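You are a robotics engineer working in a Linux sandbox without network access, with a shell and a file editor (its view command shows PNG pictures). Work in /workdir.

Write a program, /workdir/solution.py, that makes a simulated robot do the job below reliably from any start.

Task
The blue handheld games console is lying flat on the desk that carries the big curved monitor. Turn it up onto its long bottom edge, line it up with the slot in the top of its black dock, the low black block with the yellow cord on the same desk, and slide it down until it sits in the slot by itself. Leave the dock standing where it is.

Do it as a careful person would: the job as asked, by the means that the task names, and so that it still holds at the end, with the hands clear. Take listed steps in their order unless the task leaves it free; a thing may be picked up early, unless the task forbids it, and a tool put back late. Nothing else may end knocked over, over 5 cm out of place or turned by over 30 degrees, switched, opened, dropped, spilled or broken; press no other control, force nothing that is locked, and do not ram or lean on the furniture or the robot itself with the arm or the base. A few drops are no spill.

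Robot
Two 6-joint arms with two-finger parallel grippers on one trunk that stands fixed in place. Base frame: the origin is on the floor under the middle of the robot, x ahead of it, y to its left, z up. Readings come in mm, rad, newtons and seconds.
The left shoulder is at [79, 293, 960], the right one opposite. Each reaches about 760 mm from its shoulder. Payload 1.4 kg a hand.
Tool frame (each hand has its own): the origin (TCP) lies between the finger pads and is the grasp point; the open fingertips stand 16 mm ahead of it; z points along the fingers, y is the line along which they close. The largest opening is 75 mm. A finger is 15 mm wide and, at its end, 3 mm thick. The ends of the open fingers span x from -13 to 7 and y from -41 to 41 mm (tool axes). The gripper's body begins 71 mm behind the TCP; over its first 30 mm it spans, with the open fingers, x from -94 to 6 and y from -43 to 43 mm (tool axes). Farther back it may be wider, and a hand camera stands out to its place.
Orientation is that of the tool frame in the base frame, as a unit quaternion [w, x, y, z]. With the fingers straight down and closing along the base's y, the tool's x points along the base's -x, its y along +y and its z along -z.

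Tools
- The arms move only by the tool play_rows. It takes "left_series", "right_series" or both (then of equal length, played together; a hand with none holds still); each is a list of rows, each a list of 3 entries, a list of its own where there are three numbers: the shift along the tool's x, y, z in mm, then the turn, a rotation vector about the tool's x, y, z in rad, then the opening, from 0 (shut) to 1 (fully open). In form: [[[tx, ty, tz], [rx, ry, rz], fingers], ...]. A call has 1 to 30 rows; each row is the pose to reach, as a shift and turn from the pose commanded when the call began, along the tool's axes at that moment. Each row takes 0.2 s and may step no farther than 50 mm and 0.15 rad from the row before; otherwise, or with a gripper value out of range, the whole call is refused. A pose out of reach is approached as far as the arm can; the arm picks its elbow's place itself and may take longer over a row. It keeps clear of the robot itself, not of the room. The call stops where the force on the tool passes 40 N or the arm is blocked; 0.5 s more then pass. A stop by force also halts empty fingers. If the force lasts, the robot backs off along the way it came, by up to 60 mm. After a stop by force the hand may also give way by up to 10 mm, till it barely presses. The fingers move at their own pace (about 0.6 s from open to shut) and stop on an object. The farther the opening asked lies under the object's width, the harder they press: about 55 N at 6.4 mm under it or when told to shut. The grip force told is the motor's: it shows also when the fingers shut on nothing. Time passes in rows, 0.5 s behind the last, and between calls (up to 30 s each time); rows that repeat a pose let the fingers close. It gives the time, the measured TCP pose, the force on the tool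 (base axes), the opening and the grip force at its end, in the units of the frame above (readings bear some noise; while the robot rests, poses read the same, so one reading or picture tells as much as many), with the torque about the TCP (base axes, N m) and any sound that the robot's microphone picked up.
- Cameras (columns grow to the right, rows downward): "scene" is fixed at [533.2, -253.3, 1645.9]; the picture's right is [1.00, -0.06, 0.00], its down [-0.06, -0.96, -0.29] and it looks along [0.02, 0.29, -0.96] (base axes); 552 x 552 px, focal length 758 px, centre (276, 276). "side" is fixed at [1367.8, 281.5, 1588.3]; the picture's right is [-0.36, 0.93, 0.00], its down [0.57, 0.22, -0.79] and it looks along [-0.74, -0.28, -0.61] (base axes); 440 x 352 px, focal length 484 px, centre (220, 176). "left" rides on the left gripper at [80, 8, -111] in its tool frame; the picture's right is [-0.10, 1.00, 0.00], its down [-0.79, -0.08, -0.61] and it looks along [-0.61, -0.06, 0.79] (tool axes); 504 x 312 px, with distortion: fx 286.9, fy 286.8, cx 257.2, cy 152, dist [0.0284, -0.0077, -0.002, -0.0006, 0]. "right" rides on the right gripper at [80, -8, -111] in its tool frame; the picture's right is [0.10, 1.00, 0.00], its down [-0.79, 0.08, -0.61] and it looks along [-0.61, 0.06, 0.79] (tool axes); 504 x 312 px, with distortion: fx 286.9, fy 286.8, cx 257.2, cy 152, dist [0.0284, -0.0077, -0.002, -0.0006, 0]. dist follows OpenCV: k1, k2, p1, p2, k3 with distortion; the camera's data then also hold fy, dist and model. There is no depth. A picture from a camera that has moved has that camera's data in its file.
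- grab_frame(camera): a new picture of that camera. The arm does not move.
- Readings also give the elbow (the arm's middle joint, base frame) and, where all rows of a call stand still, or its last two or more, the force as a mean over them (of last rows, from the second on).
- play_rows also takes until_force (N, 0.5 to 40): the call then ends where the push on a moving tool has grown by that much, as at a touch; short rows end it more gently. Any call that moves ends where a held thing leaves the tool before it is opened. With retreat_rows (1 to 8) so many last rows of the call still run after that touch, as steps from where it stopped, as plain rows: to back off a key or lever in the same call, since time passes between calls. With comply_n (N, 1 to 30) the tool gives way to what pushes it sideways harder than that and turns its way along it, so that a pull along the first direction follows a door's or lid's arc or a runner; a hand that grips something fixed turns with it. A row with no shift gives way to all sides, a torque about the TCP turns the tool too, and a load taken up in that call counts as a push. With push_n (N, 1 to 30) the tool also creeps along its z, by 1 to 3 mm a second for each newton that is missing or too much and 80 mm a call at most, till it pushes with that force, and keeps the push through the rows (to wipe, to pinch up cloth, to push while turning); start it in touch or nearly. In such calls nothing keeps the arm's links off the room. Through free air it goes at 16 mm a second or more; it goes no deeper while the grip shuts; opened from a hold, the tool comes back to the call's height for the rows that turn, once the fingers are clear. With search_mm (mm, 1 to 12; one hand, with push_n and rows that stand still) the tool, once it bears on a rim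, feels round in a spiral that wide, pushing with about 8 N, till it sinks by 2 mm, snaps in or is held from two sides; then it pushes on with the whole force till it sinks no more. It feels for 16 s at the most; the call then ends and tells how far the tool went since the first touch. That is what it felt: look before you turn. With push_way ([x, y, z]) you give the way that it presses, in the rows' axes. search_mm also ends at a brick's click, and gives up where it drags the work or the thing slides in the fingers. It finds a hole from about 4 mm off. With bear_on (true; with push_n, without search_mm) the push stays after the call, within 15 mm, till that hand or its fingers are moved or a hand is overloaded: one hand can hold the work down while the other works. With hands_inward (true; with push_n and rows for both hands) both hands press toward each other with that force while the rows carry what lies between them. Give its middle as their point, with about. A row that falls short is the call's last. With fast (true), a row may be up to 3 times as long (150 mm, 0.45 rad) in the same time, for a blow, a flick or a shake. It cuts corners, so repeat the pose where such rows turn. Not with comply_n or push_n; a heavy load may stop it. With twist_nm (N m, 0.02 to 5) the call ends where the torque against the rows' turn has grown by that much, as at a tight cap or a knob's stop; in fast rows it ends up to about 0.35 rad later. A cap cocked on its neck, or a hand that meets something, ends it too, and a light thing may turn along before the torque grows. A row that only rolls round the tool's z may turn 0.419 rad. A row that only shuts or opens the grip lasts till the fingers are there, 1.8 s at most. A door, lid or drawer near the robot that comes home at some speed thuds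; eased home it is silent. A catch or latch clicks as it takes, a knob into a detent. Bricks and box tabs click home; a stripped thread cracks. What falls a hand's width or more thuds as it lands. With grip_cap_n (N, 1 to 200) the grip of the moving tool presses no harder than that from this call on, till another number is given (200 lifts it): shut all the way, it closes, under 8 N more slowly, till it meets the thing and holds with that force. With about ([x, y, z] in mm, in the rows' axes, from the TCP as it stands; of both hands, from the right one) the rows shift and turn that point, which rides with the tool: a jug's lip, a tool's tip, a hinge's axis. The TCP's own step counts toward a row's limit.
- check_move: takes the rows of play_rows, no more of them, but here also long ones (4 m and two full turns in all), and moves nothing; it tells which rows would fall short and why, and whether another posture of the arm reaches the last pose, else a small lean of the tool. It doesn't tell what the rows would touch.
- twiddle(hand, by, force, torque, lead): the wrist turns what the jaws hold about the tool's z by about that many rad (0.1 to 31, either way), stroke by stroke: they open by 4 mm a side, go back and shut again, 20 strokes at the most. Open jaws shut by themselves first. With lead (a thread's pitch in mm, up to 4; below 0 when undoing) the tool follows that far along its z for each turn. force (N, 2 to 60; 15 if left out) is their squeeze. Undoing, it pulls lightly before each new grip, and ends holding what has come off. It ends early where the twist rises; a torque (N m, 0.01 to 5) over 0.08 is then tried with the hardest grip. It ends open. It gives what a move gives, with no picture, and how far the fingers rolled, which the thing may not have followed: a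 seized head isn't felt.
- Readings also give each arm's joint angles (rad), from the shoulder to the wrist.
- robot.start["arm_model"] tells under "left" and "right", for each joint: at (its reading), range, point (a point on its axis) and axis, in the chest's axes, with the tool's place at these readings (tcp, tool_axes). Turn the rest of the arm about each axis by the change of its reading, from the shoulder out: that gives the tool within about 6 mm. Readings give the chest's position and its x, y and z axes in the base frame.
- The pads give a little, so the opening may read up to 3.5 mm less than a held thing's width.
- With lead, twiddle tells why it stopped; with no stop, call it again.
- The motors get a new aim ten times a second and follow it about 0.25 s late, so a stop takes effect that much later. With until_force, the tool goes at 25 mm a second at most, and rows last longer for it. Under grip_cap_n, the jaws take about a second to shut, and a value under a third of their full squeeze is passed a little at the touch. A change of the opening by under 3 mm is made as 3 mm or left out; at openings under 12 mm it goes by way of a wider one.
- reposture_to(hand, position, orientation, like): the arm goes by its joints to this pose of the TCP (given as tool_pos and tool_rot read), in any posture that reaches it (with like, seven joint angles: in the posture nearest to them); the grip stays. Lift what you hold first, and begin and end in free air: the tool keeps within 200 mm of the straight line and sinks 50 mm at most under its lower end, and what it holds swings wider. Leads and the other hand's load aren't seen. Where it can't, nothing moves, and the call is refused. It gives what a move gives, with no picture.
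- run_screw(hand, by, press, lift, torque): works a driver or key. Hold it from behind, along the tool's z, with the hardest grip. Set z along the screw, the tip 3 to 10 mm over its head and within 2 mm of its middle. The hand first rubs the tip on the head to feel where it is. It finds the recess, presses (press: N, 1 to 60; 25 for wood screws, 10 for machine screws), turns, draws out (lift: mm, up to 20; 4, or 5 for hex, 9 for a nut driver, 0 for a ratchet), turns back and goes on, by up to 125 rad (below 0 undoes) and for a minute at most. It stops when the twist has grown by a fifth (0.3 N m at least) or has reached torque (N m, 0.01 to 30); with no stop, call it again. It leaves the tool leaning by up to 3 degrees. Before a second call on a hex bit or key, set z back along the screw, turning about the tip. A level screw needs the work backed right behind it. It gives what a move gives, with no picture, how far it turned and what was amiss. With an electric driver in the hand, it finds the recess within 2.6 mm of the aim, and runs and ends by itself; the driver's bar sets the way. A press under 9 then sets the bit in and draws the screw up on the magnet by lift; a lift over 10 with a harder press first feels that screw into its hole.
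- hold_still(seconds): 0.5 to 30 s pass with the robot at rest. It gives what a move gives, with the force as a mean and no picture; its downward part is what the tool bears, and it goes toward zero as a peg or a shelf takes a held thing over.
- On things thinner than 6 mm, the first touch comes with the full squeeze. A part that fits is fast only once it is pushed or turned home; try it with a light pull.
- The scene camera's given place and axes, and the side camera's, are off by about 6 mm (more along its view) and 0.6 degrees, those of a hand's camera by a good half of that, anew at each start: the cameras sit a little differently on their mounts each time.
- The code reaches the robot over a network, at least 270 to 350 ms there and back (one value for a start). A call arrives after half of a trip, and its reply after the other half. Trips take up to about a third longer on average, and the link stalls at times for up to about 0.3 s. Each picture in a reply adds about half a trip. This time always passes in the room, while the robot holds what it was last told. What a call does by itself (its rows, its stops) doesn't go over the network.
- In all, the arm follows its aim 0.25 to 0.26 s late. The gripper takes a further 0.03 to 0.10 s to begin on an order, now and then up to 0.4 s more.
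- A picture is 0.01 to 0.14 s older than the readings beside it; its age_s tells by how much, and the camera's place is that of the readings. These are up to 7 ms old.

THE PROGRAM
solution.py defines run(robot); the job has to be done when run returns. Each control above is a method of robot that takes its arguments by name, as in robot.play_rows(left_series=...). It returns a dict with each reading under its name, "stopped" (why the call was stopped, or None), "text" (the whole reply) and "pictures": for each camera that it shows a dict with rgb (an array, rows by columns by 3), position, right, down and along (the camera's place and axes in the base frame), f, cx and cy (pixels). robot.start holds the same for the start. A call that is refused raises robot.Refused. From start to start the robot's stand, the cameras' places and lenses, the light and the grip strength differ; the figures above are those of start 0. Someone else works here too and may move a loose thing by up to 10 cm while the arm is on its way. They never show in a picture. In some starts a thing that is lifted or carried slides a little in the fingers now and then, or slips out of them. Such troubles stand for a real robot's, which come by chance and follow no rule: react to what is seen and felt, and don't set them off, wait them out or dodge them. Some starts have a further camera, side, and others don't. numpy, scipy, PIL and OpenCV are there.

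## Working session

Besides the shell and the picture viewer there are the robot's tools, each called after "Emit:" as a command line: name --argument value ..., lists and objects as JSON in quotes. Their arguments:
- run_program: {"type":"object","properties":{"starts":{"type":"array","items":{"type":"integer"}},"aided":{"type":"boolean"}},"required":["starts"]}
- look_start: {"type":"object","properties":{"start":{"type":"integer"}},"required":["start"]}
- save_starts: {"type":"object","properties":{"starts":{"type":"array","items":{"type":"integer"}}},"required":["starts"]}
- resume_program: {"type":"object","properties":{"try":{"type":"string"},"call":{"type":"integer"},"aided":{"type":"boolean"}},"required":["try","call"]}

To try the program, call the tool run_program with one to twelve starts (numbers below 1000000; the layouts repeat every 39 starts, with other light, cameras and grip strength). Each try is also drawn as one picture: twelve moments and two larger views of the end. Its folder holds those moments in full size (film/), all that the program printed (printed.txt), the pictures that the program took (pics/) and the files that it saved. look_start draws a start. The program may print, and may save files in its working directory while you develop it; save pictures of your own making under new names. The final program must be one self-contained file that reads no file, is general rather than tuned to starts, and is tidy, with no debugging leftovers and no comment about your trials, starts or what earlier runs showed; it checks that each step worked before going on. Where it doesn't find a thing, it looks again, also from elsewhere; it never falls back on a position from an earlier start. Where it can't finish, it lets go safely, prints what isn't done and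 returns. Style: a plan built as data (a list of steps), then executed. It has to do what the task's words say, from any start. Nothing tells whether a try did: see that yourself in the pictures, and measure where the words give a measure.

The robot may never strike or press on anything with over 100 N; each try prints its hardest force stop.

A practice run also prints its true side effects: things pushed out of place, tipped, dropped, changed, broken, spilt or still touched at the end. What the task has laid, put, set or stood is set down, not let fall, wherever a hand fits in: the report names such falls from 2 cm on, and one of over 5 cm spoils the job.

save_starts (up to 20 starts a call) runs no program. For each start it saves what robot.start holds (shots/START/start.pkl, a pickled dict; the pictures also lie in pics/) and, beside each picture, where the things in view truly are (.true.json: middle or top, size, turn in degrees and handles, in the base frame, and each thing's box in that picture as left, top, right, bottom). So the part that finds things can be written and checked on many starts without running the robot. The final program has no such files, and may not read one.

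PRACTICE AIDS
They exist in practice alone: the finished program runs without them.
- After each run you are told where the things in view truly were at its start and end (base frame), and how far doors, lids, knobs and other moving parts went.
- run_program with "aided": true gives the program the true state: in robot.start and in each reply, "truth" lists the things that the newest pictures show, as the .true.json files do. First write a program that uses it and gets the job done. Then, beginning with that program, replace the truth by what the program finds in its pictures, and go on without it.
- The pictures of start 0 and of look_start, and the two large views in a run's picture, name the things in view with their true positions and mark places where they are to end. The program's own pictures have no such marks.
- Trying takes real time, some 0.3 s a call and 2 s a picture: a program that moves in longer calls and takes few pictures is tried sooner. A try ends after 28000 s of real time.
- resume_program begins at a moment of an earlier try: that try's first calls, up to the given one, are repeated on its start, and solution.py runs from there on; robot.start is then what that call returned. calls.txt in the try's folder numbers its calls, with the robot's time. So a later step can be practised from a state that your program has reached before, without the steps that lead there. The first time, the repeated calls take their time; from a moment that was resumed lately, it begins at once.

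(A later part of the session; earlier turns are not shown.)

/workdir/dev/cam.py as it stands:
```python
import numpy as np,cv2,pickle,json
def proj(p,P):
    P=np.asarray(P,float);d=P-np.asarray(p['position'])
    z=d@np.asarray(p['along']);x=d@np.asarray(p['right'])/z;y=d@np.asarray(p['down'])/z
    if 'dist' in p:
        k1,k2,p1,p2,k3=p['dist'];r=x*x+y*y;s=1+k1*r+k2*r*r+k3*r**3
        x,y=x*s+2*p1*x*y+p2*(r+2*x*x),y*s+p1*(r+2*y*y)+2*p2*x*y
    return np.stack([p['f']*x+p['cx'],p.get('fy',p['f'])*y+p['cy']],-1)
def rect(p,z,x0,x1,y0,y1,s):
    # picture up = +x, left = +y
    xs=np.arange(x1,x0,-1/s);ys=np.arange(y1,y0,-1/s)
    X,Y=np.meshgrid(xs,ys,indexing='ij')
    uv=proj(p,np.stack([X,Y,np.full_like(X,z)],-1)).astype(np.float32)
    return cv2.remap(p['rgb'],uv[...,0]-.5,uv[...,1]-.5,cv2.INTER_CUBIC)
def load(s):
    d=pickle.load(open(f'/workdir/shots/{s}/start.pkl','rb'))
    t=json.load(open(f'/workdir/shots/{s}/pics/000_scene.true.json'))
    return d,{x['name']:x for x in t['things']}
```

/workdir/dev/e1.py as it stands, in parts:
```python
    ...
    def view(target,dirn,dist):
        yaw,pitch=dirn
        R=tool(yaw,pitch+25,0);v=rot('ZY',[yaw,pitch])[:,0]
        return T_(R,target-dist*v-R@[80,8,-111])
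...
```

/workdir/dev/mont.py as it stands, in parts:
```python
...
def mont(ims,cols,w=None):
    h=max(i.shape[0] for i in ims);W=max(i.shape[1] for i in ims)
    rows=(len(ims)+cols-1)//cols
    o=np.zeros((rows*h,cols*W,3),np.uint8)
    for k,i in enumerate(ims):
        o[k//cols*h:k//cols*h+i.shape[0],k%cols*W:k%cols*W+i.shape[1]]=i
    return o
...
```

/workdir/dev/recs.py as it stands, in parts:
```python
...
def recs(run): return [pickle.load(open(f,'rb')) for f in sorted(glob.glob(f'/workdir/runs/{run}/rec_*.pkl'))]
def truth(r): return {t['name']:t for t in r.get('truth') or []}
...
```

View /workdir/dev/a.jpg

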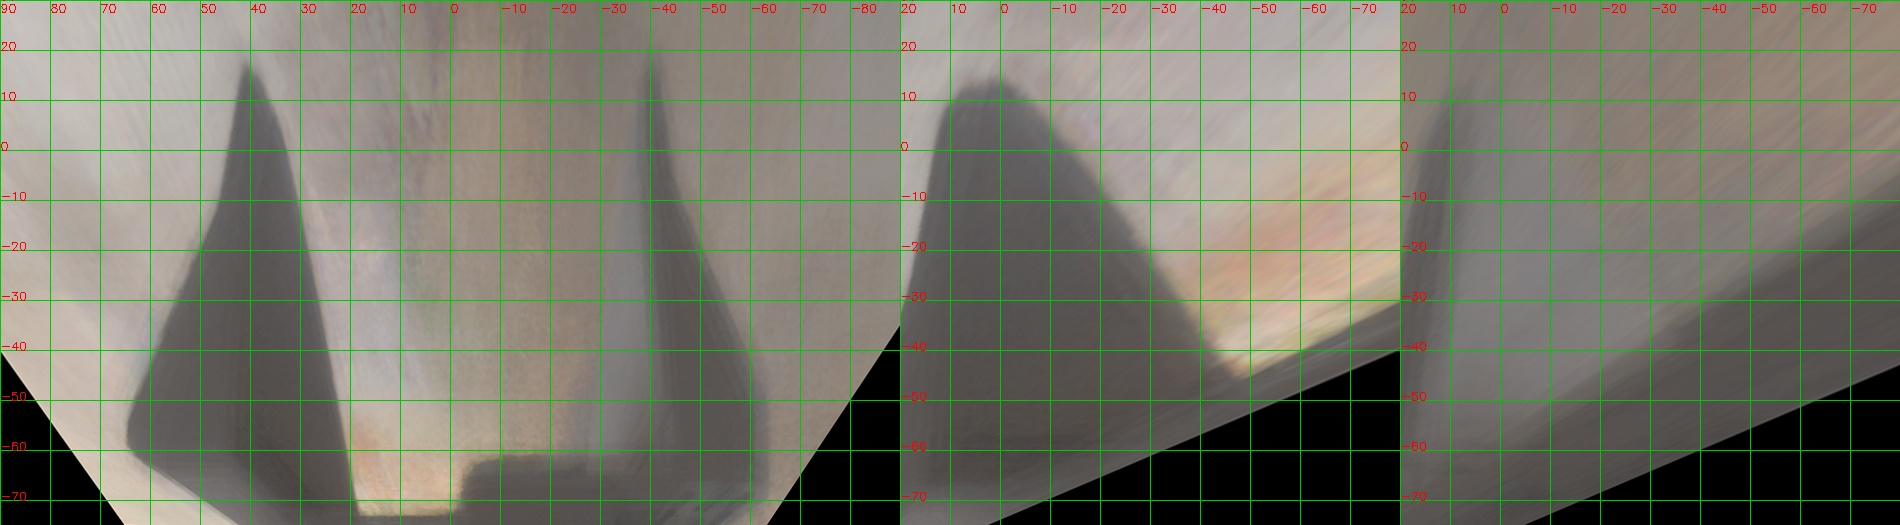

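```bash
cd /workdir; cat > dev/vis.py <<'E'
import numpy as np, cv2
from scipy.spatial import ConvexHull
from scipy.spatial.transform import Rotation as Ro
inv=np.linalg.inv
def frame(R=None,p=(0,0,0)):
    M=np.eye(4);M[:3,:3]=np.eye(3) if R is None else R;M[:3,3]=p;return M
def rot(seq,a): return Ro.from_euler(seq,a,degrees=True).as_matrix()
def apply(M,P): return np.asarray(P,float)@M[:3,:3].T+M[:3,3]
def nudge(M,d):
    return M@frame(Ro.from_rotvec(np.radians(d[3:])).as_matrix(),d[:3])
class Solid:
    def __init__(s,pts):
        h=ConvexHull(np.array(pts,float));s.points=h.points[h.vertices];s.planes=np.unique(h.equations.round(5),axis=0)
    def hides(s,eye,P,margin=0.):
        a=s.planes[:,:3]@eye+s.planes[:,3]-margin;b=(P-eye)@s.planes[:,:3].T
        t=-a/np.where(np.abs(b)<1e-9,1e-9,b)
        enter=np.where(b<0,t,0).max(1);leave=np.where(b>=0,t,1).min(1)
        return enter<np.minimum(leave,1)
def block(lo,hi,bevel=0.):
    c=(np.array(lo)+hi)/2.;h=(np.array(hi)-lo)/2.
    S=np.array([[x,y,z] for x in(-1,1) for y in(-1,1) for z in(-1,1)])
    return Solid(np.vstack([c+S*(h-bevel+bevel*e) for e in np.eye(3)]))
def console(L=235,W=92,H=18,rc=38,re=5,rf=None):
    pts=[];rf=re if rf is None else rf
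    for a in np.radians([0,30,60,90]):
        ins=re*(1-np.cos(a));z=H/2-rf*(1-np.sin(a))
        for t in np.radians(np.arange(0,91,11.25)):
            x=L/2-rc+(rc-ins)*np.cos(t);y=W/2-rc+(rc-ins)*np.sin(t)
            pts+=[(i*x,j*y,k*z) for i in(-1,1) for j in(-1,1) for k in(-1,1)]
    return [Solid(pts)]
def dock(L=170,hf=50,tb=16,tf=16,bev=2.,hb=100,W=60):
    return [block((-L/2,W/2-tb,0),(L/2,W/2,hb),bev),block((-L/2,-W/2,0),(L/2,-W/2+tf,hf),bev),block((-L/2,-W/2+1,0),(L/2,W/2-1,12),1.)]
FINGER=[(16,-5,2.5),(0,-17,5.5),(-11,-26,8.5),(-28,-46,16),(-43,-66,22),(-55,-92,26)]
def finger(gap,side,prof=None,xs=6):
    prof=prof or FINGER
    ring=lambda z,x,t:[(xs,side*gap/2,z),(xs,side*(gap/2+t),z),(x,side*gap/2,z),(x,side*(gap/2+t),z)]
    return [Solid(ring(*a)+ring(*b)) for a,b in zip(prof,prof[1:])]
HAND=[block((-94,-66,-70),(7,66,-55)),block((-94,-45,-90),(7,45,-70)),block((-80,-35,-190),(-8,35,-90))]
class View:
    def __init__(s,name,pic,tool=None):
        s.name=name;s.pic=pic
        M=frame(np.array([pic['right'],pic['down'],pic['along']]).T,pic['position'])
        s.place=M if tool is None else inv(tool)@M
        rgb=cv2.GaussianBlur(pic['rgb'].astype(np.float32),(0,0),.6);s.rgb=rgb
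        sm=cv2.GaussianBlur(rgb,(0,0),.8)
        blue=np.clip(((sm[...,2]-sm[...,0])/(sm[...,2]+sm[...,0]+20)-.05)/.08,0,1)
        L=rgb.mean(2)
        s.h,s.w=L.shape
        s.like={'blue':blue,'dark':np.clip((115-L)/50,0,1)*(1-blue)}
        s.log=np.log(rgb+25)
    def project(s,P):
        p=s.pic;z=np.maximum(P[...,2],1.);x=P[...,0]/z;y=P[...,1]/z
        if 'dist' in p:
            k1,k2,p1,p2,_=p['dist'];r=np.minimum(x*x+y*y,2.);g=1+k1*r+k2*r*r
            x,y=x*g+2*p1*x*y+p2*(r+2*x*x),y*g+p1*(r+2*y*y)+2*p2*x*y
        return np.stack([p['f']*x+p['cx']-.5,p.get('fy',p['f'])*y+p['cy']-.5],-1)
    def read(s,im,uv):
        uv=uv.astype(np.float32);return cv2.remap(im,uv[...,0],uv[...,1],cv2.INTER_LINEAR,borderMode=cv2.BORDER_REPLICATE)
def outline(view,name,bodies,spacing=4.):
    "bodies: name -> (pose in camera, solids, kind, margin)"
    M,solids,kind,_=bodies[name];X=[];N=[];own=[]
    for k,sd in enumerate(solids):
        Pc=apply(M,sd.points)
        if Pc[:,2].min()<15: continue
        ix=cv2.convexHull((Pc[:,:2]/Pc[:,2:]).astype(np.float32),returnPoints=False)[:,0];ix=np.r_[ix,ix[0]]
        uv=view.project(Pc[ix]);d=np.diff(uv,axis=0);ln=np.linalg.norm(d,axis=1)+1e-9;cum=np.r_[0,np.cumsum(ln)]
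        t=np.arange(spacing/2,min(cum[-1],4000),spacing);i=np.searchsorted(cum,t)-1;f=((t-cum[i])/ln[i])[:,None]
        za,zb=Pc[ix[i],2:],Pc[ix[i+1],2:];f=f*za/(f*za+(1-f)*zb)
        n=np.c_[d[i,1],-d[i,0]]/ln[i,None];n*=np.sign(((uv[i]-uv[:-1].mean(0))*n).sum(1))[:,None]
        X.append(sd.points[ix[i]]*(1-f)+sd.points[ix[i+1]]*f);N.append(n);own.append(np.full(len(t),k))
    if not X: return np.zeros((0,3)),np.zeros((0,2))
    X,N,own=np.vstack(X),np.vstack(N),np.concatenate(own)
    Pc=apply(M,X);uv=view.project(Pc)
    ok=(uv>3).all(1)&(uv[:,0]<view.w-4)&(uv[:,1]<view.h-4)
    out=Pc+np.c_[N,0*N[:,0]]*(Pc[:,2:]*2.5/view.pic['f'])
    for other,(Mo,sds,ko,margin) in bodies.items():
        Mi=inv(Mo);eye=Mi[:3,3]
        for k,sd in enumerate(sds):
            if ko==kind: ok&=~(sd.hides(eye,apply(Mi,out*4),margin*(other!=name))&((own!=k)|(other!=name)))
            else: ok&=~sd.hides(eye,apply(Mi,Pc*(1-(margin+1)/np.linalg.norm(Pc,axis=1)[:,None])),margin)
    return X[ok],N[ok]
def find_edges(view,kind,uv,N,reach):
    t=np.arange(-reach-3,reach+3.1,.5)
    G=uv[:,None]+t[None,:,None]*N[:,None]
    like=view.read(view.like[kind],G);lg=view.read(view.log,G)
    d=lg[:,7:-5]-lg[:,5:-7];grad=np.linalg.norm(d,axis=2)
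    inside,outside=like[:,:-12],like[:,12:]
    if kind=='blue': score=grad*inside*(1.05-outside)
    else:
        rise=np.maximum(view.read(view.log,G).mean(2)[:,12:]-lg.mean(2)[:,:-12],0)
        score=grad*inside*np.clip(np.maximum(rise*4,inside-outside),0,1)
    t=t[6:-6];k=np.argmax(np.sqrt(score)*np.exp(-.5*(t/reach)**2),axis=1);r=np.arange(len(k))
    near=np.clip(k[:,None]+np.arange(-2,3),0,len(t)-1);g=grad[r[:,None],near]**3+1e-9
    return (t[near]*g).sum(1)/g.sum(1),np.clip((score[r,k]-.04)/.12,0,1)*(k>0)*(k<len(t)-1)
def refine(state,views,model,spread,reaches=(10,7,5,3,3),prior=None):
    "model(state,view)->bodies; spread: name -> six sigmas"
    state=dict(state);prior=prior or dict(state);names=list(spread);sig=np.concatenate([spread[n] for n in names]).astype(float)
    free=np.flatnonzero(sig>0)
    def off(n):
        D=inv(prior[n])@state[n];return np.r_[D[:3,3],np.degrees(Ro.from_matrix(D[:3,:3]).as_rotvec())]
    for reach in reaches:
        obs=[]
        for v in views:
            B=model(state,v)
            for name in v.targets:
                X,N=outline(v,name,B)
                if len(X)<3: continue
                uv=v.project(apply(B[name][0],X));t,w=find_edges(v,B[name][2],uv,N,reach)
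                obs.append((v,name,X,N,uv+t[:,None]*N,w))
        def resid(st):
            Bs={id(v):model(st,v) for v in views}
            return np.concatenate([((v.project(apply(Bs[id(v)][n][0],X))-m)*N).sum(1) for v,n,X,N,m,w in obs])
        if not obs: return state,{}
        w0=np.concatenate([o[5] for o in obs]);r=resid(state)
        J=np.array([(resid({**state,names[i//6]:nudge(state[names[i//6]],np.eye(6)[i%6]*.02)})-r)/.02 for i in free]).T
        x0=np.concatenate([off(n) for n in names])[free];x=np.zeros(len(free))
        for k in range(8):
            c=max(.7,reach/3*.75**k);w=w0/(1+((r+J@x)/c)**2)**2/2.**2
            x=-np.linalg.solve(J.T@(J*w[:,None])+np.diag(sig[free]**-2),J.T@(w*r)+x0/sig[free]**2)
        full=np.zeros(len(sig));full[free]=x
        for i,n in enumerate(names): state[n]=nudge(state[n],full[6*i:6*i+6])
    r=resid(state);fit={};i=0
    for v,n,X,N,m,w in obs:
        e=r[i:i+len(X)];i+=len(X);fit[v.name,n]=(float((w*np.exp(-.5*e**2)).mean()),len(X),float(np.average(np.minimum(np.abs(e),1.5),weights=w+1e-9)),float(np.average(np.clip(e,-1.5,1.5),weights=w+1e-9)))
    return state,fit
def search(state,view,model,name,moves):
    "best of the nudges `moves` of state[name], judged by colours either side of the outlines"
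    B=model(state,view);S=[]
    for n in view.targets:
        X,N=outline(view,n,B,7.)
        if len(X): S.append((n,X,N))
    base=[view.project(apply(B[n][0],X)) for n,X,N in S];tot=np.zeros(len(moves))
    Bs=[model({**state,name:nudge(state[name],np.eye(6)[i])},view) for i in range(6)]
    for (n,X,N),uv in zip(S,base):
        J=np.array([view.project(apply(b[n][0],X))-uv for b in Bs]);G=uv+np.tensordot(moves,J,1);like=view.like[B[n][2]]
        tot+=(view.read(like,G-3*N)*(1-view.read(like,G+3*N))).sum(1)
    return {**state,name:nudge(state[name],moves[np.argmax(tot)])}
def grid(*axes): return np.stack(np.meshgrid(*[np.atleast_1d(a) for a in axes]),-1).reshape(-1,6).astype(float)
def draw(state,view,model,sc=2):
    im=cv2.resize((255*(view.pic['rgb'][:,:,::-1]/255.)**.65).astype(np.uint8),None,fx=sc,fy=sc,interpolation=cv2.INTER_CUBIC)
    B=model(state,view)
    for n in view.targets:
        X,N=outline(view,n,B)
        if not len(X): continue
        uv=view.project(apply(B[n][0],X));t,w=find_edges(view,B[n][2],uv,N,3)
        for a,tt,ww in zip(uv,t,w):
            cv2.circle(im,tuple(((a+.5)*sc-.5).round().astype(int).tolist()),1,(0,255,0) if ww>.3 and abs(tt)<1 else (0,255,255) if ww>.3 else (0,0,255),-1)
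    return im
E
cat > dev/cal1.py <<'E'
import sys;sys.path.insert(0,'/workdir/dev')
from vis import *;from recs import *;import functools,time
np.set_printoptions(precision=2,suppress=True,linewidth=200)
def toolpose(r,h):
    q=r[h+'_tool_rot'];return frame(Ro.from_quat([*q[1:],q[0]]).as_matrix(),r[h+'_tool_pos'])
fing=functools.lru_cache(None)(lambda g:finger(g,1)+finger(g,-1))
SH={'console':console(),'dock':dock()}
def mkview(r):
    v=View(r['cam'],r['pic'],toolpose(r,r['cam']) if r['cam']!='scene' else None);v.r=r;v.targets=['console','dock'];return v
def model(st,v):
    cam=st[v.name+'cam'];C=inv(cam)
    B={'console':(C@st['console'],SH['console'],'blue',0),'dock':(C@st['dock'],SH['dock'],'dark',0)}
    if v.name!='scene': B['own']=(inv(v.place),fing(round(v.r[v.name+'_finger_gap']))+HAND[:1],'dark',4)
    return B
data=[]
for s in range(12):
    rs=recs(f'007_start{s}');T=truth(rs[0]);c=T['handheld console'];d=T['console dock']
    for r in rs[:4]:
        v=mkview(r);st={'console':frame(rot('z',c['yaw']),c['centre']),'dock':frame(rot('z',d['yaw']),[*d['centre'][:2],720])}
        n=v.name+'cam';st[n]=v.place if v.name=='scene' else toolpose(r,v.name)@v.place
        if r['tag'] in('edge','high'): v.targets=['console']
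        if r['tag']=='high':continue
        s0=dict(st)
        a=np.arange(-8,8.1,.6) if v.name!='scene' else np.arange(-2,2,.2)
        st=search(st,v,model,n,grid(0,0,0,a,a,[-4,0,4] if v.name!='scene' else 0))
        st,fit=refine(st,[v],model,{n:[15]*3+[4]*3},prior=s0)
        data.append((v,st,s0,n))
if __name__=='__main__':
  for v,st,s0,n in data[:12]:
    st,fit=refine(st,[v],model,{n:[15]*3+[4]*3},reaches=(3,),prior=s0);D=inv(s0[n])@st[n]
    print(v.r['tag'],D[:3,3],np.degrees(Ro.from_matrix(D[:3,:3]).as_rotvec()),{k[1]:np.round(x,2).tolist() for k,x in fit.items()})
  cv2.imwrite('dev/a.jpg',mont([draw(st,v,model)[:400] for v,st,s0,n in data[:12] if v.name=='left'],2))
E
time python3 dev/cal1.py
```

```text
park [-7.9  -7.94 -4.74] [-0.94  0.35  0.07] {'console': [0.87, 123.0, 0.39, 0.04], 'dock': [0.75, 148.0, 0.43, 0.28]}
edge [ 7.41 -9.43  0.82] [ 0.17 -1.42  1.82] {'console': [0.75, 109.0, 0.28, -0.08]}
dock [5.04 2.57 3.69] [ 1.18 -2.34  1.94] {'console': [0.67, 50.0, 0.62, 0.57], 'dock': [0.87, 167.0, 0.33, -0.06]}
park [-4.38  4.97 -6.65] [ 0.77 -0.16  0.1 ] {'console': [0.76, 71.0, 0.46, 0.35], 'dock': [0.82, 94.0, 0.53, 0.49]}
edge [  1.78  -7.5  -10.91] [-0.17 -0.09  2.77] {'console': [0.5, 98.0, 0.33, 0.08]}
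dock [ 0.42  3.62 -8.96] [ 1.3  -1.07  3.38] {'console': [0.63, 50.0, 0.47, 0.44], 'dock': [0.91, 155.0, 0.27, 0.01]}
park [-2.7   3.86  0.55] [ 0.8   0.   -0.18] {'console': [0.77, 67.0, 0.59, 0.44], 'dock': [0.91, 93.0, 0.34, 0.25]}
edge [ 4.33 -5.77 -1.38] [ 2.76  2.63 -0.99] {'console': [0.67, 101.0, 0.26, -0.01]}
dock [ 4.77 -0.56 -7.28] [ 1.87 -0.27  3.08] {'console': [0.23, 48.0, 0.72, -0.5], 'dock': [0.53, 162.0, 0.79, 0.17]}
park [-8.45  3.11 -8.39] [ 0.28  0.74 -0.27] {'console': [0.83, 85.0, 0.46, 0.4], 'dock': [0.82, 112.0, 0.41, 0.28]}
edge [ -4.85   5.6  -13.54] [-1.83  1.11 -0.94] {'console': [0.62, 99.0, 0.31, 0.13]}
dock [ 1.19 -8.35 -1.31] [-3.32  0.9   3.94] {'console': [0.38, 58.0, 0.54, 0.23], 'dock': [0.36, 176.0, 0.79, 0.14]}
real	0m1.976s
user	0m3.172s
sys	0m0.330s
```

View /workdir/dev/a.jpg

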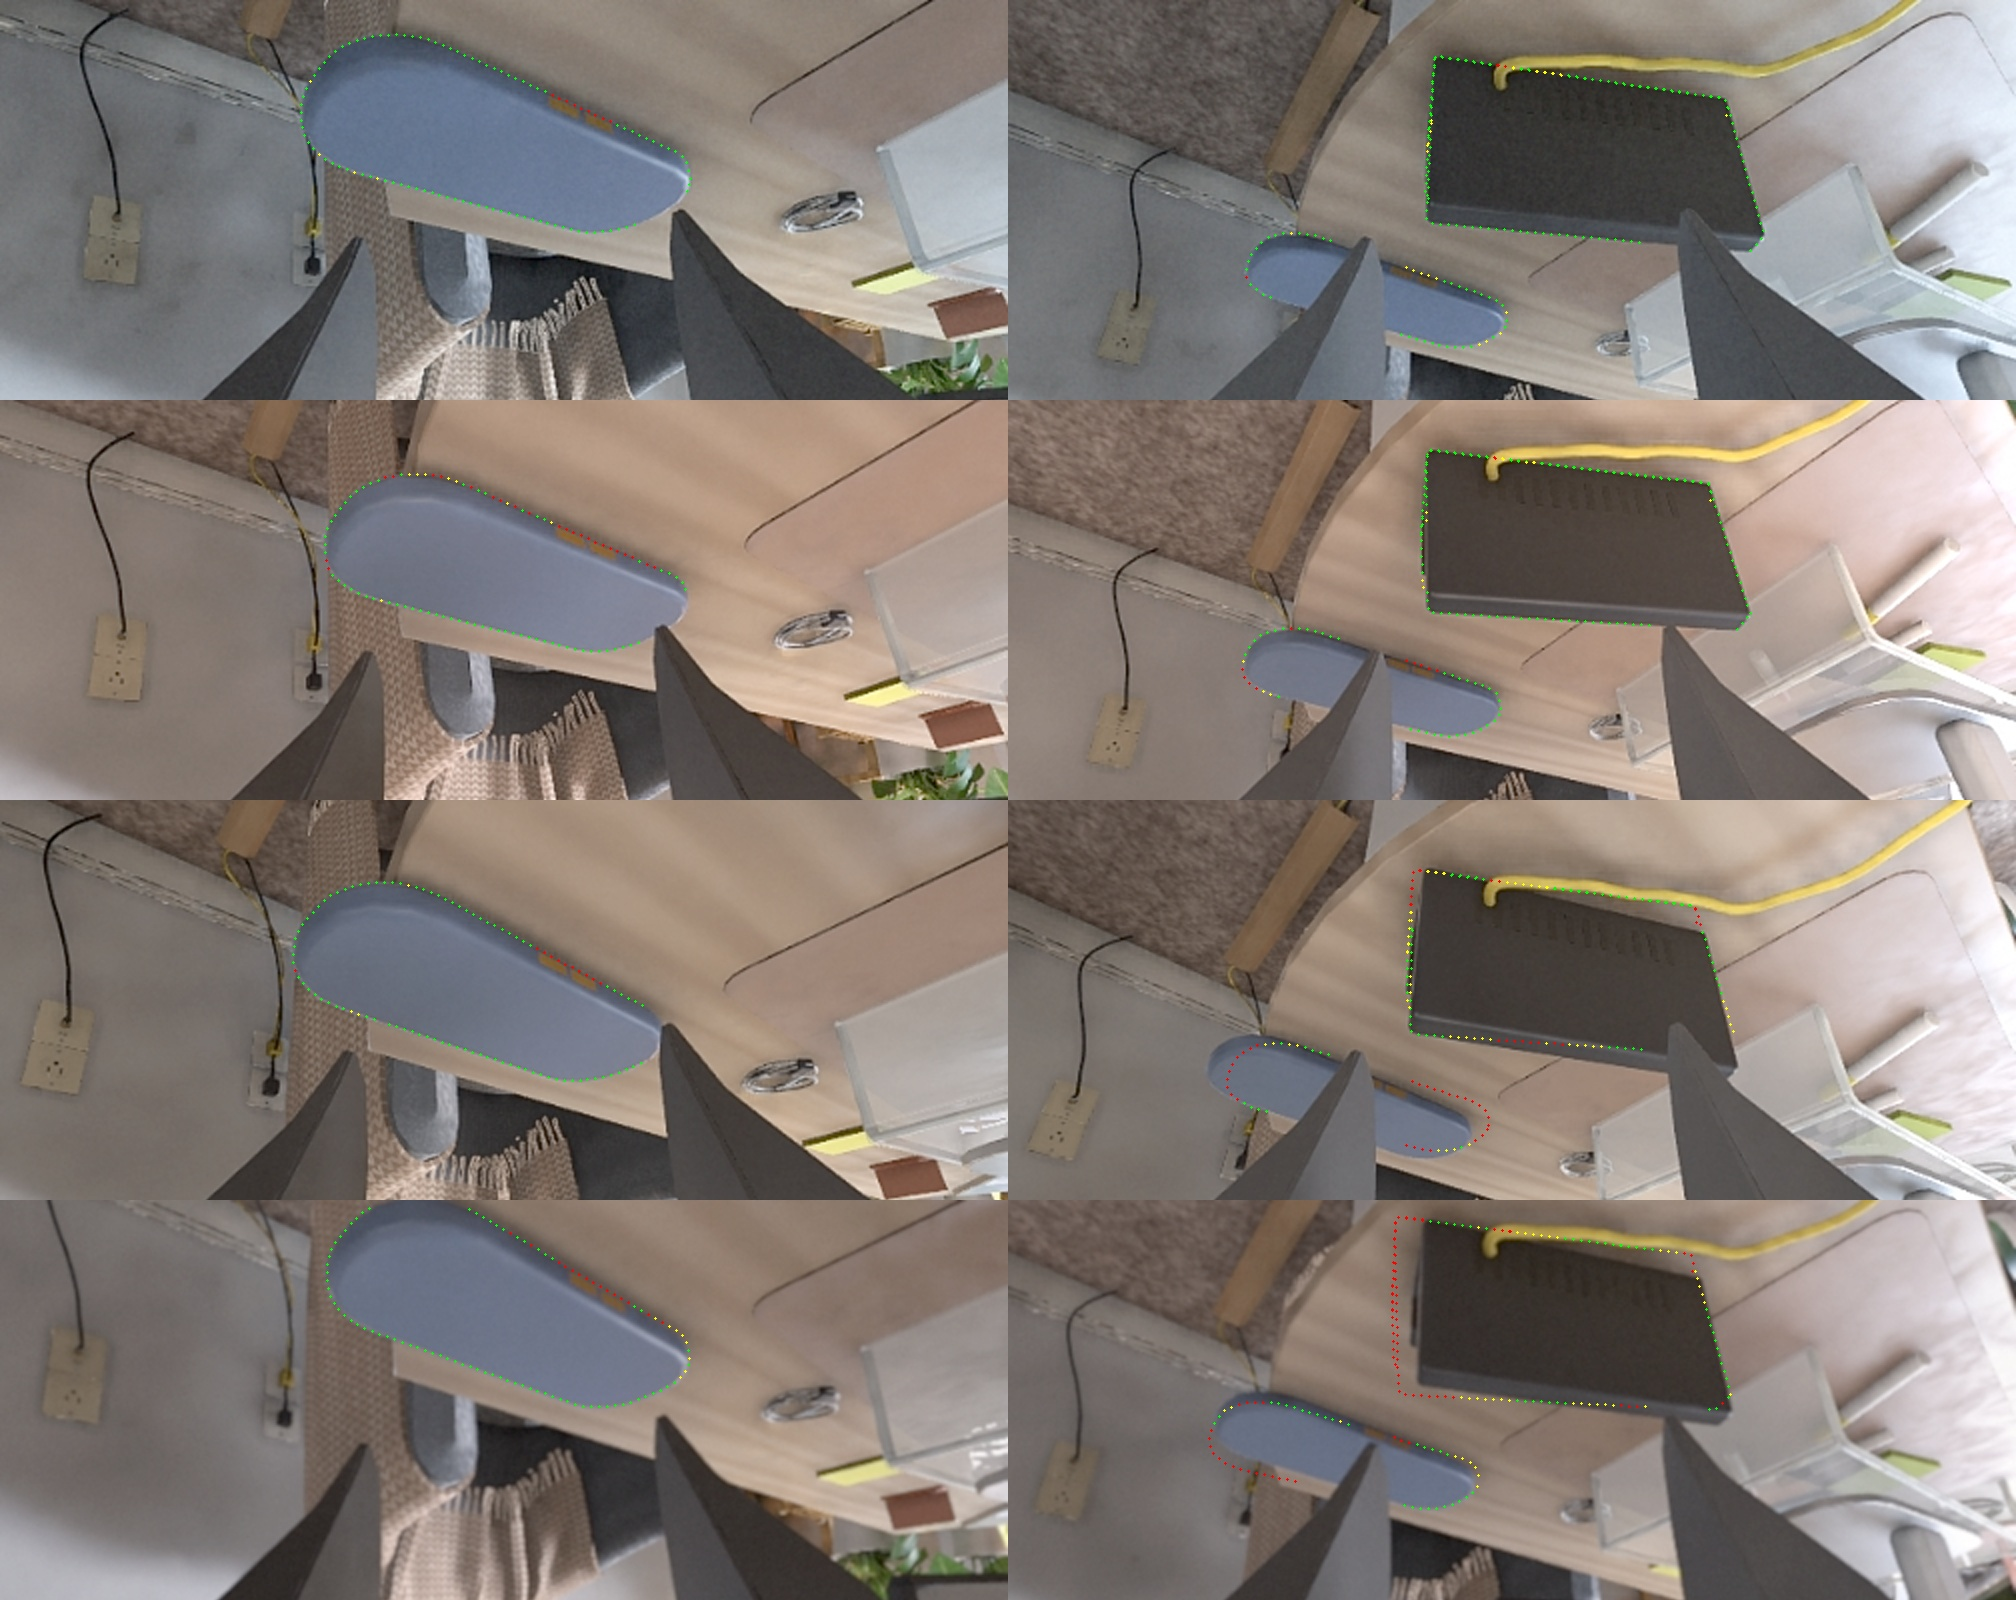

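```bash
cd /workdir; cat > dev/col.py <<'E'
import sys;sys.path.insert(0,'/workdir/dev')
from cam import *;from recs import *
np.set_printoptions(precision=2,suppress=True,linewidth=200)
def bl(c): return (c[...,2]-c[...,0])/(c[...,2]+c[...,0]+20)
rows=[]
for s in range(39):
    d,T=load(s);p=d['pictures']['scene'];im=cv2.GaussianBlur(p['rgb'].astype(float),(0,0),1.5)
    c=np.array(T['handheld console']['centre']);k=np.array(T['console dock']['centre'])
    def at(P):
        u=proj(p,P).astype(int);return im[u[1],u[0]]
    a=at(c+[50,0,9]);b=at(k+[40,21,-20]);w=at(c+[-20,110,-9])
    rows.append([a.mean(),bl(a),b.mean(),bl(b),w.mean(),bl(w)])
rows=np.array(rows);print('scene L,bl console/dock/wood');print(np.percentile(rows,[0,10,50,90,100],axis=0))
for s in range(12):
    rs=recs(f'007_start{s}');o=[]
    for r in rs:
        im=cv2.GaussianBlur(r['pic']['rgb'].astype(float),(0,0),2)
        if r['tag']=='dock': o+=[('Ldock',im[60,290]),('Lwood',im[40,430]),('Lfing',im[220,400])]
        if r['tag']=='edge': o+=[('Lcons',im[65,230])]
        if r['tag']=='sidehi' and r['cam']=='right': o+=[('Rcons',im[90,263]),('Rcons2',im[150,262]),('Rfing',im[240,170]),('Rdock',im[110,400]),('Rwood',im[20,130])]
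    print(s,' '.join(f'{n} {c.mean():.0f}/{bl(c):.2f}' for n,c in o))
E
python3 dev/col.py
```

```text
scene L,bl console/dock/wood
[[ 61.61  -0.16   8.71  -0.1   72.6   -0.27]
 [ 75.52   0.11  15.96  -0.08  81.81  -0.25]
 [ 91.1    0.16  24.3   -0.02 102.94  -0.19]
 [114.13   0.19  37.82   0.03 128.9   -0.16]
 [137.98   0.22  70.36   0.08 147.39  -0.12]]
0 Lcons 84/0.24 Ldock 22/-0.06 Lwood 168/0.02 Lfing 37/0.06 Rcons 37/0.18 Rcons2 37/0.18 Rfing 41/0.05 Rdock 16/-0.02 Rwood 190/0.03
1 Lcons 87/0.12 Ldock 34/-0.15 Lwood 197/-0.08 Lfing 51/-0.07 Rcons 37/0.14 Rcons2 16/0.10 Rfing 20/-0.06 Rdock 20/-0.12 Rwood 105/-0.04
2 Lcons 82/0.15 Ldock 24/-0.13 Lwood 161/-0.08 Lfing 49/-0.03 Rcons 48/0.16 Rcons2 36/0.15 Rfing 24/-0.04 Rdock 18/-0.08 Rwood 132/0.00
3 Lcons 80/0.15 Ldock 22/-0.12 Lwood 159/-0.04 Lfing 38/-0.03 Rcons 39/0.18 Rcons2 31/0.18 Rfing 32/0.01 Rdock 19/-0.03 Rwood 158/-0.00
4 Lcons 106/0.06 Ldock 27/-0.17 Lwood 178/-0.07 Lfing 39/-0.10 Rcons 51/0.15 Rcons2 41/0.14 Rfing 25/-0.04 Rdock 21/-0.09 Rwood 143/-0.07
5 Lcons 74/0.19 Ldock 16/-0.13 Lwood 152/-0.01 Lfing 42/0.02 Rcons 35/0.18 Rcons2 90/0.03 Rfing 27/0.01 Rdock 65/-0.12 Rwood 161/0.03
6 Lcons 75/0.09 Ldock 24/-0.21 Lwood 127/-0.13 Lfing 36/-0.09 Rcons 39/0.13 Rcons2 27/0.10 Rfing 19/-0.07 Rdock 16/-0.10 Rwood 100/-0.06
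7 Lcons 92/0.17 Ldock 25/-0.12 Lwood 140/-0.06 Lfing 52/-0.03 Rcons 25/0.14 Rcons2 11/0.09 Rfing 12/-0.03 Rdock 40/0.01 Rwood 67/-0.03
8 Lcons 82/0.13 Ldock 16/-0.18 Lwood 145/-0.03 Lfing 28/-0.09 Rcons 38/0.11 Rcons2 37/0.12 Rfing 18/-0.09 Rdock 16/-0.11 Rwood 107/-0.07
9 Lcons 108/0.14 Ldock 29/-0.15 Lwood 183/-0.05 Lfing 52/-0.05 Rcons 38/0.12 Rcons2 31/0.11 Rfing 24/-0.07 Rdock 20/-0.12 Rwood 140/-0.04
10 Lcons 87/0.10 Ldock 23/-0.17 Lwood 167/-0.07 Lfing 47/-0.06 Rcons 42/0.18 Rcons2 18/0.14 Rfing 25/0.03 Rdock 23/-0.02 Rwood 155/0.03
11 Lcons 98/0.10 Ldock 26/-0.15 Lwood 179/-0.07 Lfing 30/-0.05 Rcons 48/0.12 Rcons2 26/0.08 Rfing 26/-0.08 Rdock 21/-0.14 Rwood 159/-0.02
```

```bash
cd /workdir; python3 - <<'E'
s=open('dev/vis.py').read()
a=s.index("        rgb=cv2.GaussianBlur(pic");b=s.index("    def project")
s=s[:a]+'''        rgb=cv2.GaussianBlur(pic['rgb'].astype(np.float32),(0,0),.6)
        s.h,s.w=rgb.shape[:2]
        if tool is None: ref=np.median(rgb.reshape(-1,3),0)*[.86,1,1.14]
        else: ref=rgb[int(.88*s.h):,int(.33*s.w):int(.67*s.w)].mean((0,1))+3
        g=np.clip((ref[2]/ref[0])**.5,.85,1.18);rgb=rgb*np.float32([g,1,1/g]);s.rgb=rgb
        sm=cv2.GaussianBlur(rgb,(0,0),.8)
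        blue=np.clip(((sm[...,2]-sm[...,0])/(sm[...,2]+sm[...,0]+20)-.06)/.06,0,1)
        L=rgb.mean(2);L=L*(85/np.median(L))**.5
        s.yellow=((np.minimum(sm[...,0],sm[...,1])-sm[...,2])/(sm[...,1]+30)>.33).astype(np.float32)
        s.like={'blue':blue,'dark':(np.clip((85-L)/40,0,1)*(1-blue)).astype(np.float32)}
        s.log=np.log(rgb+25)
'''+s[b:]
s=s.replace("    t=t[6:-6];k=","    score=score*(1-view.read(view.yellow,G)[:,12:])\n    t=t[6:-6];k=")
a=s.index("def search(");b=s.index("def grid")
s=s[:a]+'''def search(state,view,model,name,moves,pivot=np.eye(4),keep=3):
    "best of the nudges `moves` of state[name], judged by colours either side of the outlines"
    moved=lambda d:{**state,name:nudge(state[name]@pivot,d)@inv(pivot)}
    B=model(state,view);tot=np.zeros(len(moves));Bs=[model(moved(e),view) for e in np.eye(6)];shift=[]
    for n in view.targets:
        X,N=outline(view,n,B,7.)
        if not len(X): continue
        uv=view.project(apply(B[n][0],X))
        J=np.array([view.project(apply(b[n][0],X))-uv for b in Bs]);G=np.tensordot(moves,J,1);like=view.like[B[n][2]]
        shift.append(G[:,::4]);G=G+uv
        tot+=(view.read(like,G-3*N)*(1-view.read(like,G+3*N))).sum(1)
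    if not shift: return [state]
    shift=np.concatenate(shift,1);out=[]
    for k in range(keep):
        i=np.argmax(tot);out.append(moved(moves[i]));tot[np.linalg.norm(shift-shift[i],axis=2).max(1)<8]=-1
    return out
'''+s[b:]
open('dev/vis.py','w').write(s)
s=open('dev/cal1.py').read()
a=s.index("        a=np.arange(-8");b=s.index("        data.append")
s=s[:a]+'''        a=np.arange(-9,9.1,.75) if v.name!='scene' else np.arange(-2,2,.2)
        c=search(st,v,model,n,grid(0,0,[-15,0,15],a,a,[-8,-4,0,4,8]) if v.name!='scene' else grid(0,0,0,a,a,0))
        st,fit=max((refine(x,[v],model,{n:[15]*3+[4]*3},prior=s0) for x in c),key=lambda o:sum(f[0]*f[1] for f in o[1].values()))
'''+s[b:]
a=s.index("if __name__")
s=s[:a]+'''def score(kind,sel=None):
    tot=[]
    for v,st,s0,n in data:
        st,fit=refine(st,[v],model,{n:[15]*3+[4]*3},reaches=(3,3),prior=s0)
        tot+=[(v.name=='scene',)+f for k,f in fit.items() if k[1]==kind]
    t=np.array(tot,float);return [np.average(t[t[:,0]==k][:,[1,3,4]],0,t[t[:,0]==k][:,2]).round(3).tolist() for k in(0,1)]
if __name__=='__main__':
  for tag in('park','edge','dock'):
    print(tag,[[round(x[0],2) for x in refine(st,[v],model,{n:[15]*3+[4]*3},reaches=(3,),prior=s0)[1].values()] for v,st,s0,n in data if v.r['tag']==tag])
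  for kw in [{}]+[{'rc':x} for x in(34,36,40,42)]+[{'re':x} for x in(2,3,4,6)]+[{'H':x} for x in(16,20)]+[{'L':233},{'L':237},{'W':90},{'W':94}]:
    SH['console']=console(**kw);print(kw,score('console'))
  SH['console']=console()
  for kw in [{}]+[{'hf':x} for x in(42,46,54,58)]+[{'tb':x} for x in(14,18)]+[{'tf':x} for x in(14,18)]+[{'bev':x} for x in(1,3)]:
    SH['dock']=dock(**kw);print(kw,score('dock'))
'''
open('dev/cal1.py','w').write(s)
E
time python3 dev/cal1.py
```

```text
Traceback (most recent call last):
  File "/workdir/dev/cal1.py", line 19, in <module>
    v=mkview(r);st={'console':frame(rot('z',c['yaw']),c['centre']),'dock':frame(rot('z',d['yaw']),[*d['centre'][:2],720])}
                                            ~^^^^^^^
TypeError: list indices must be integers or slices, not str

real	0m0.519s
user	0m0.661s
sys	0m0.055s
```

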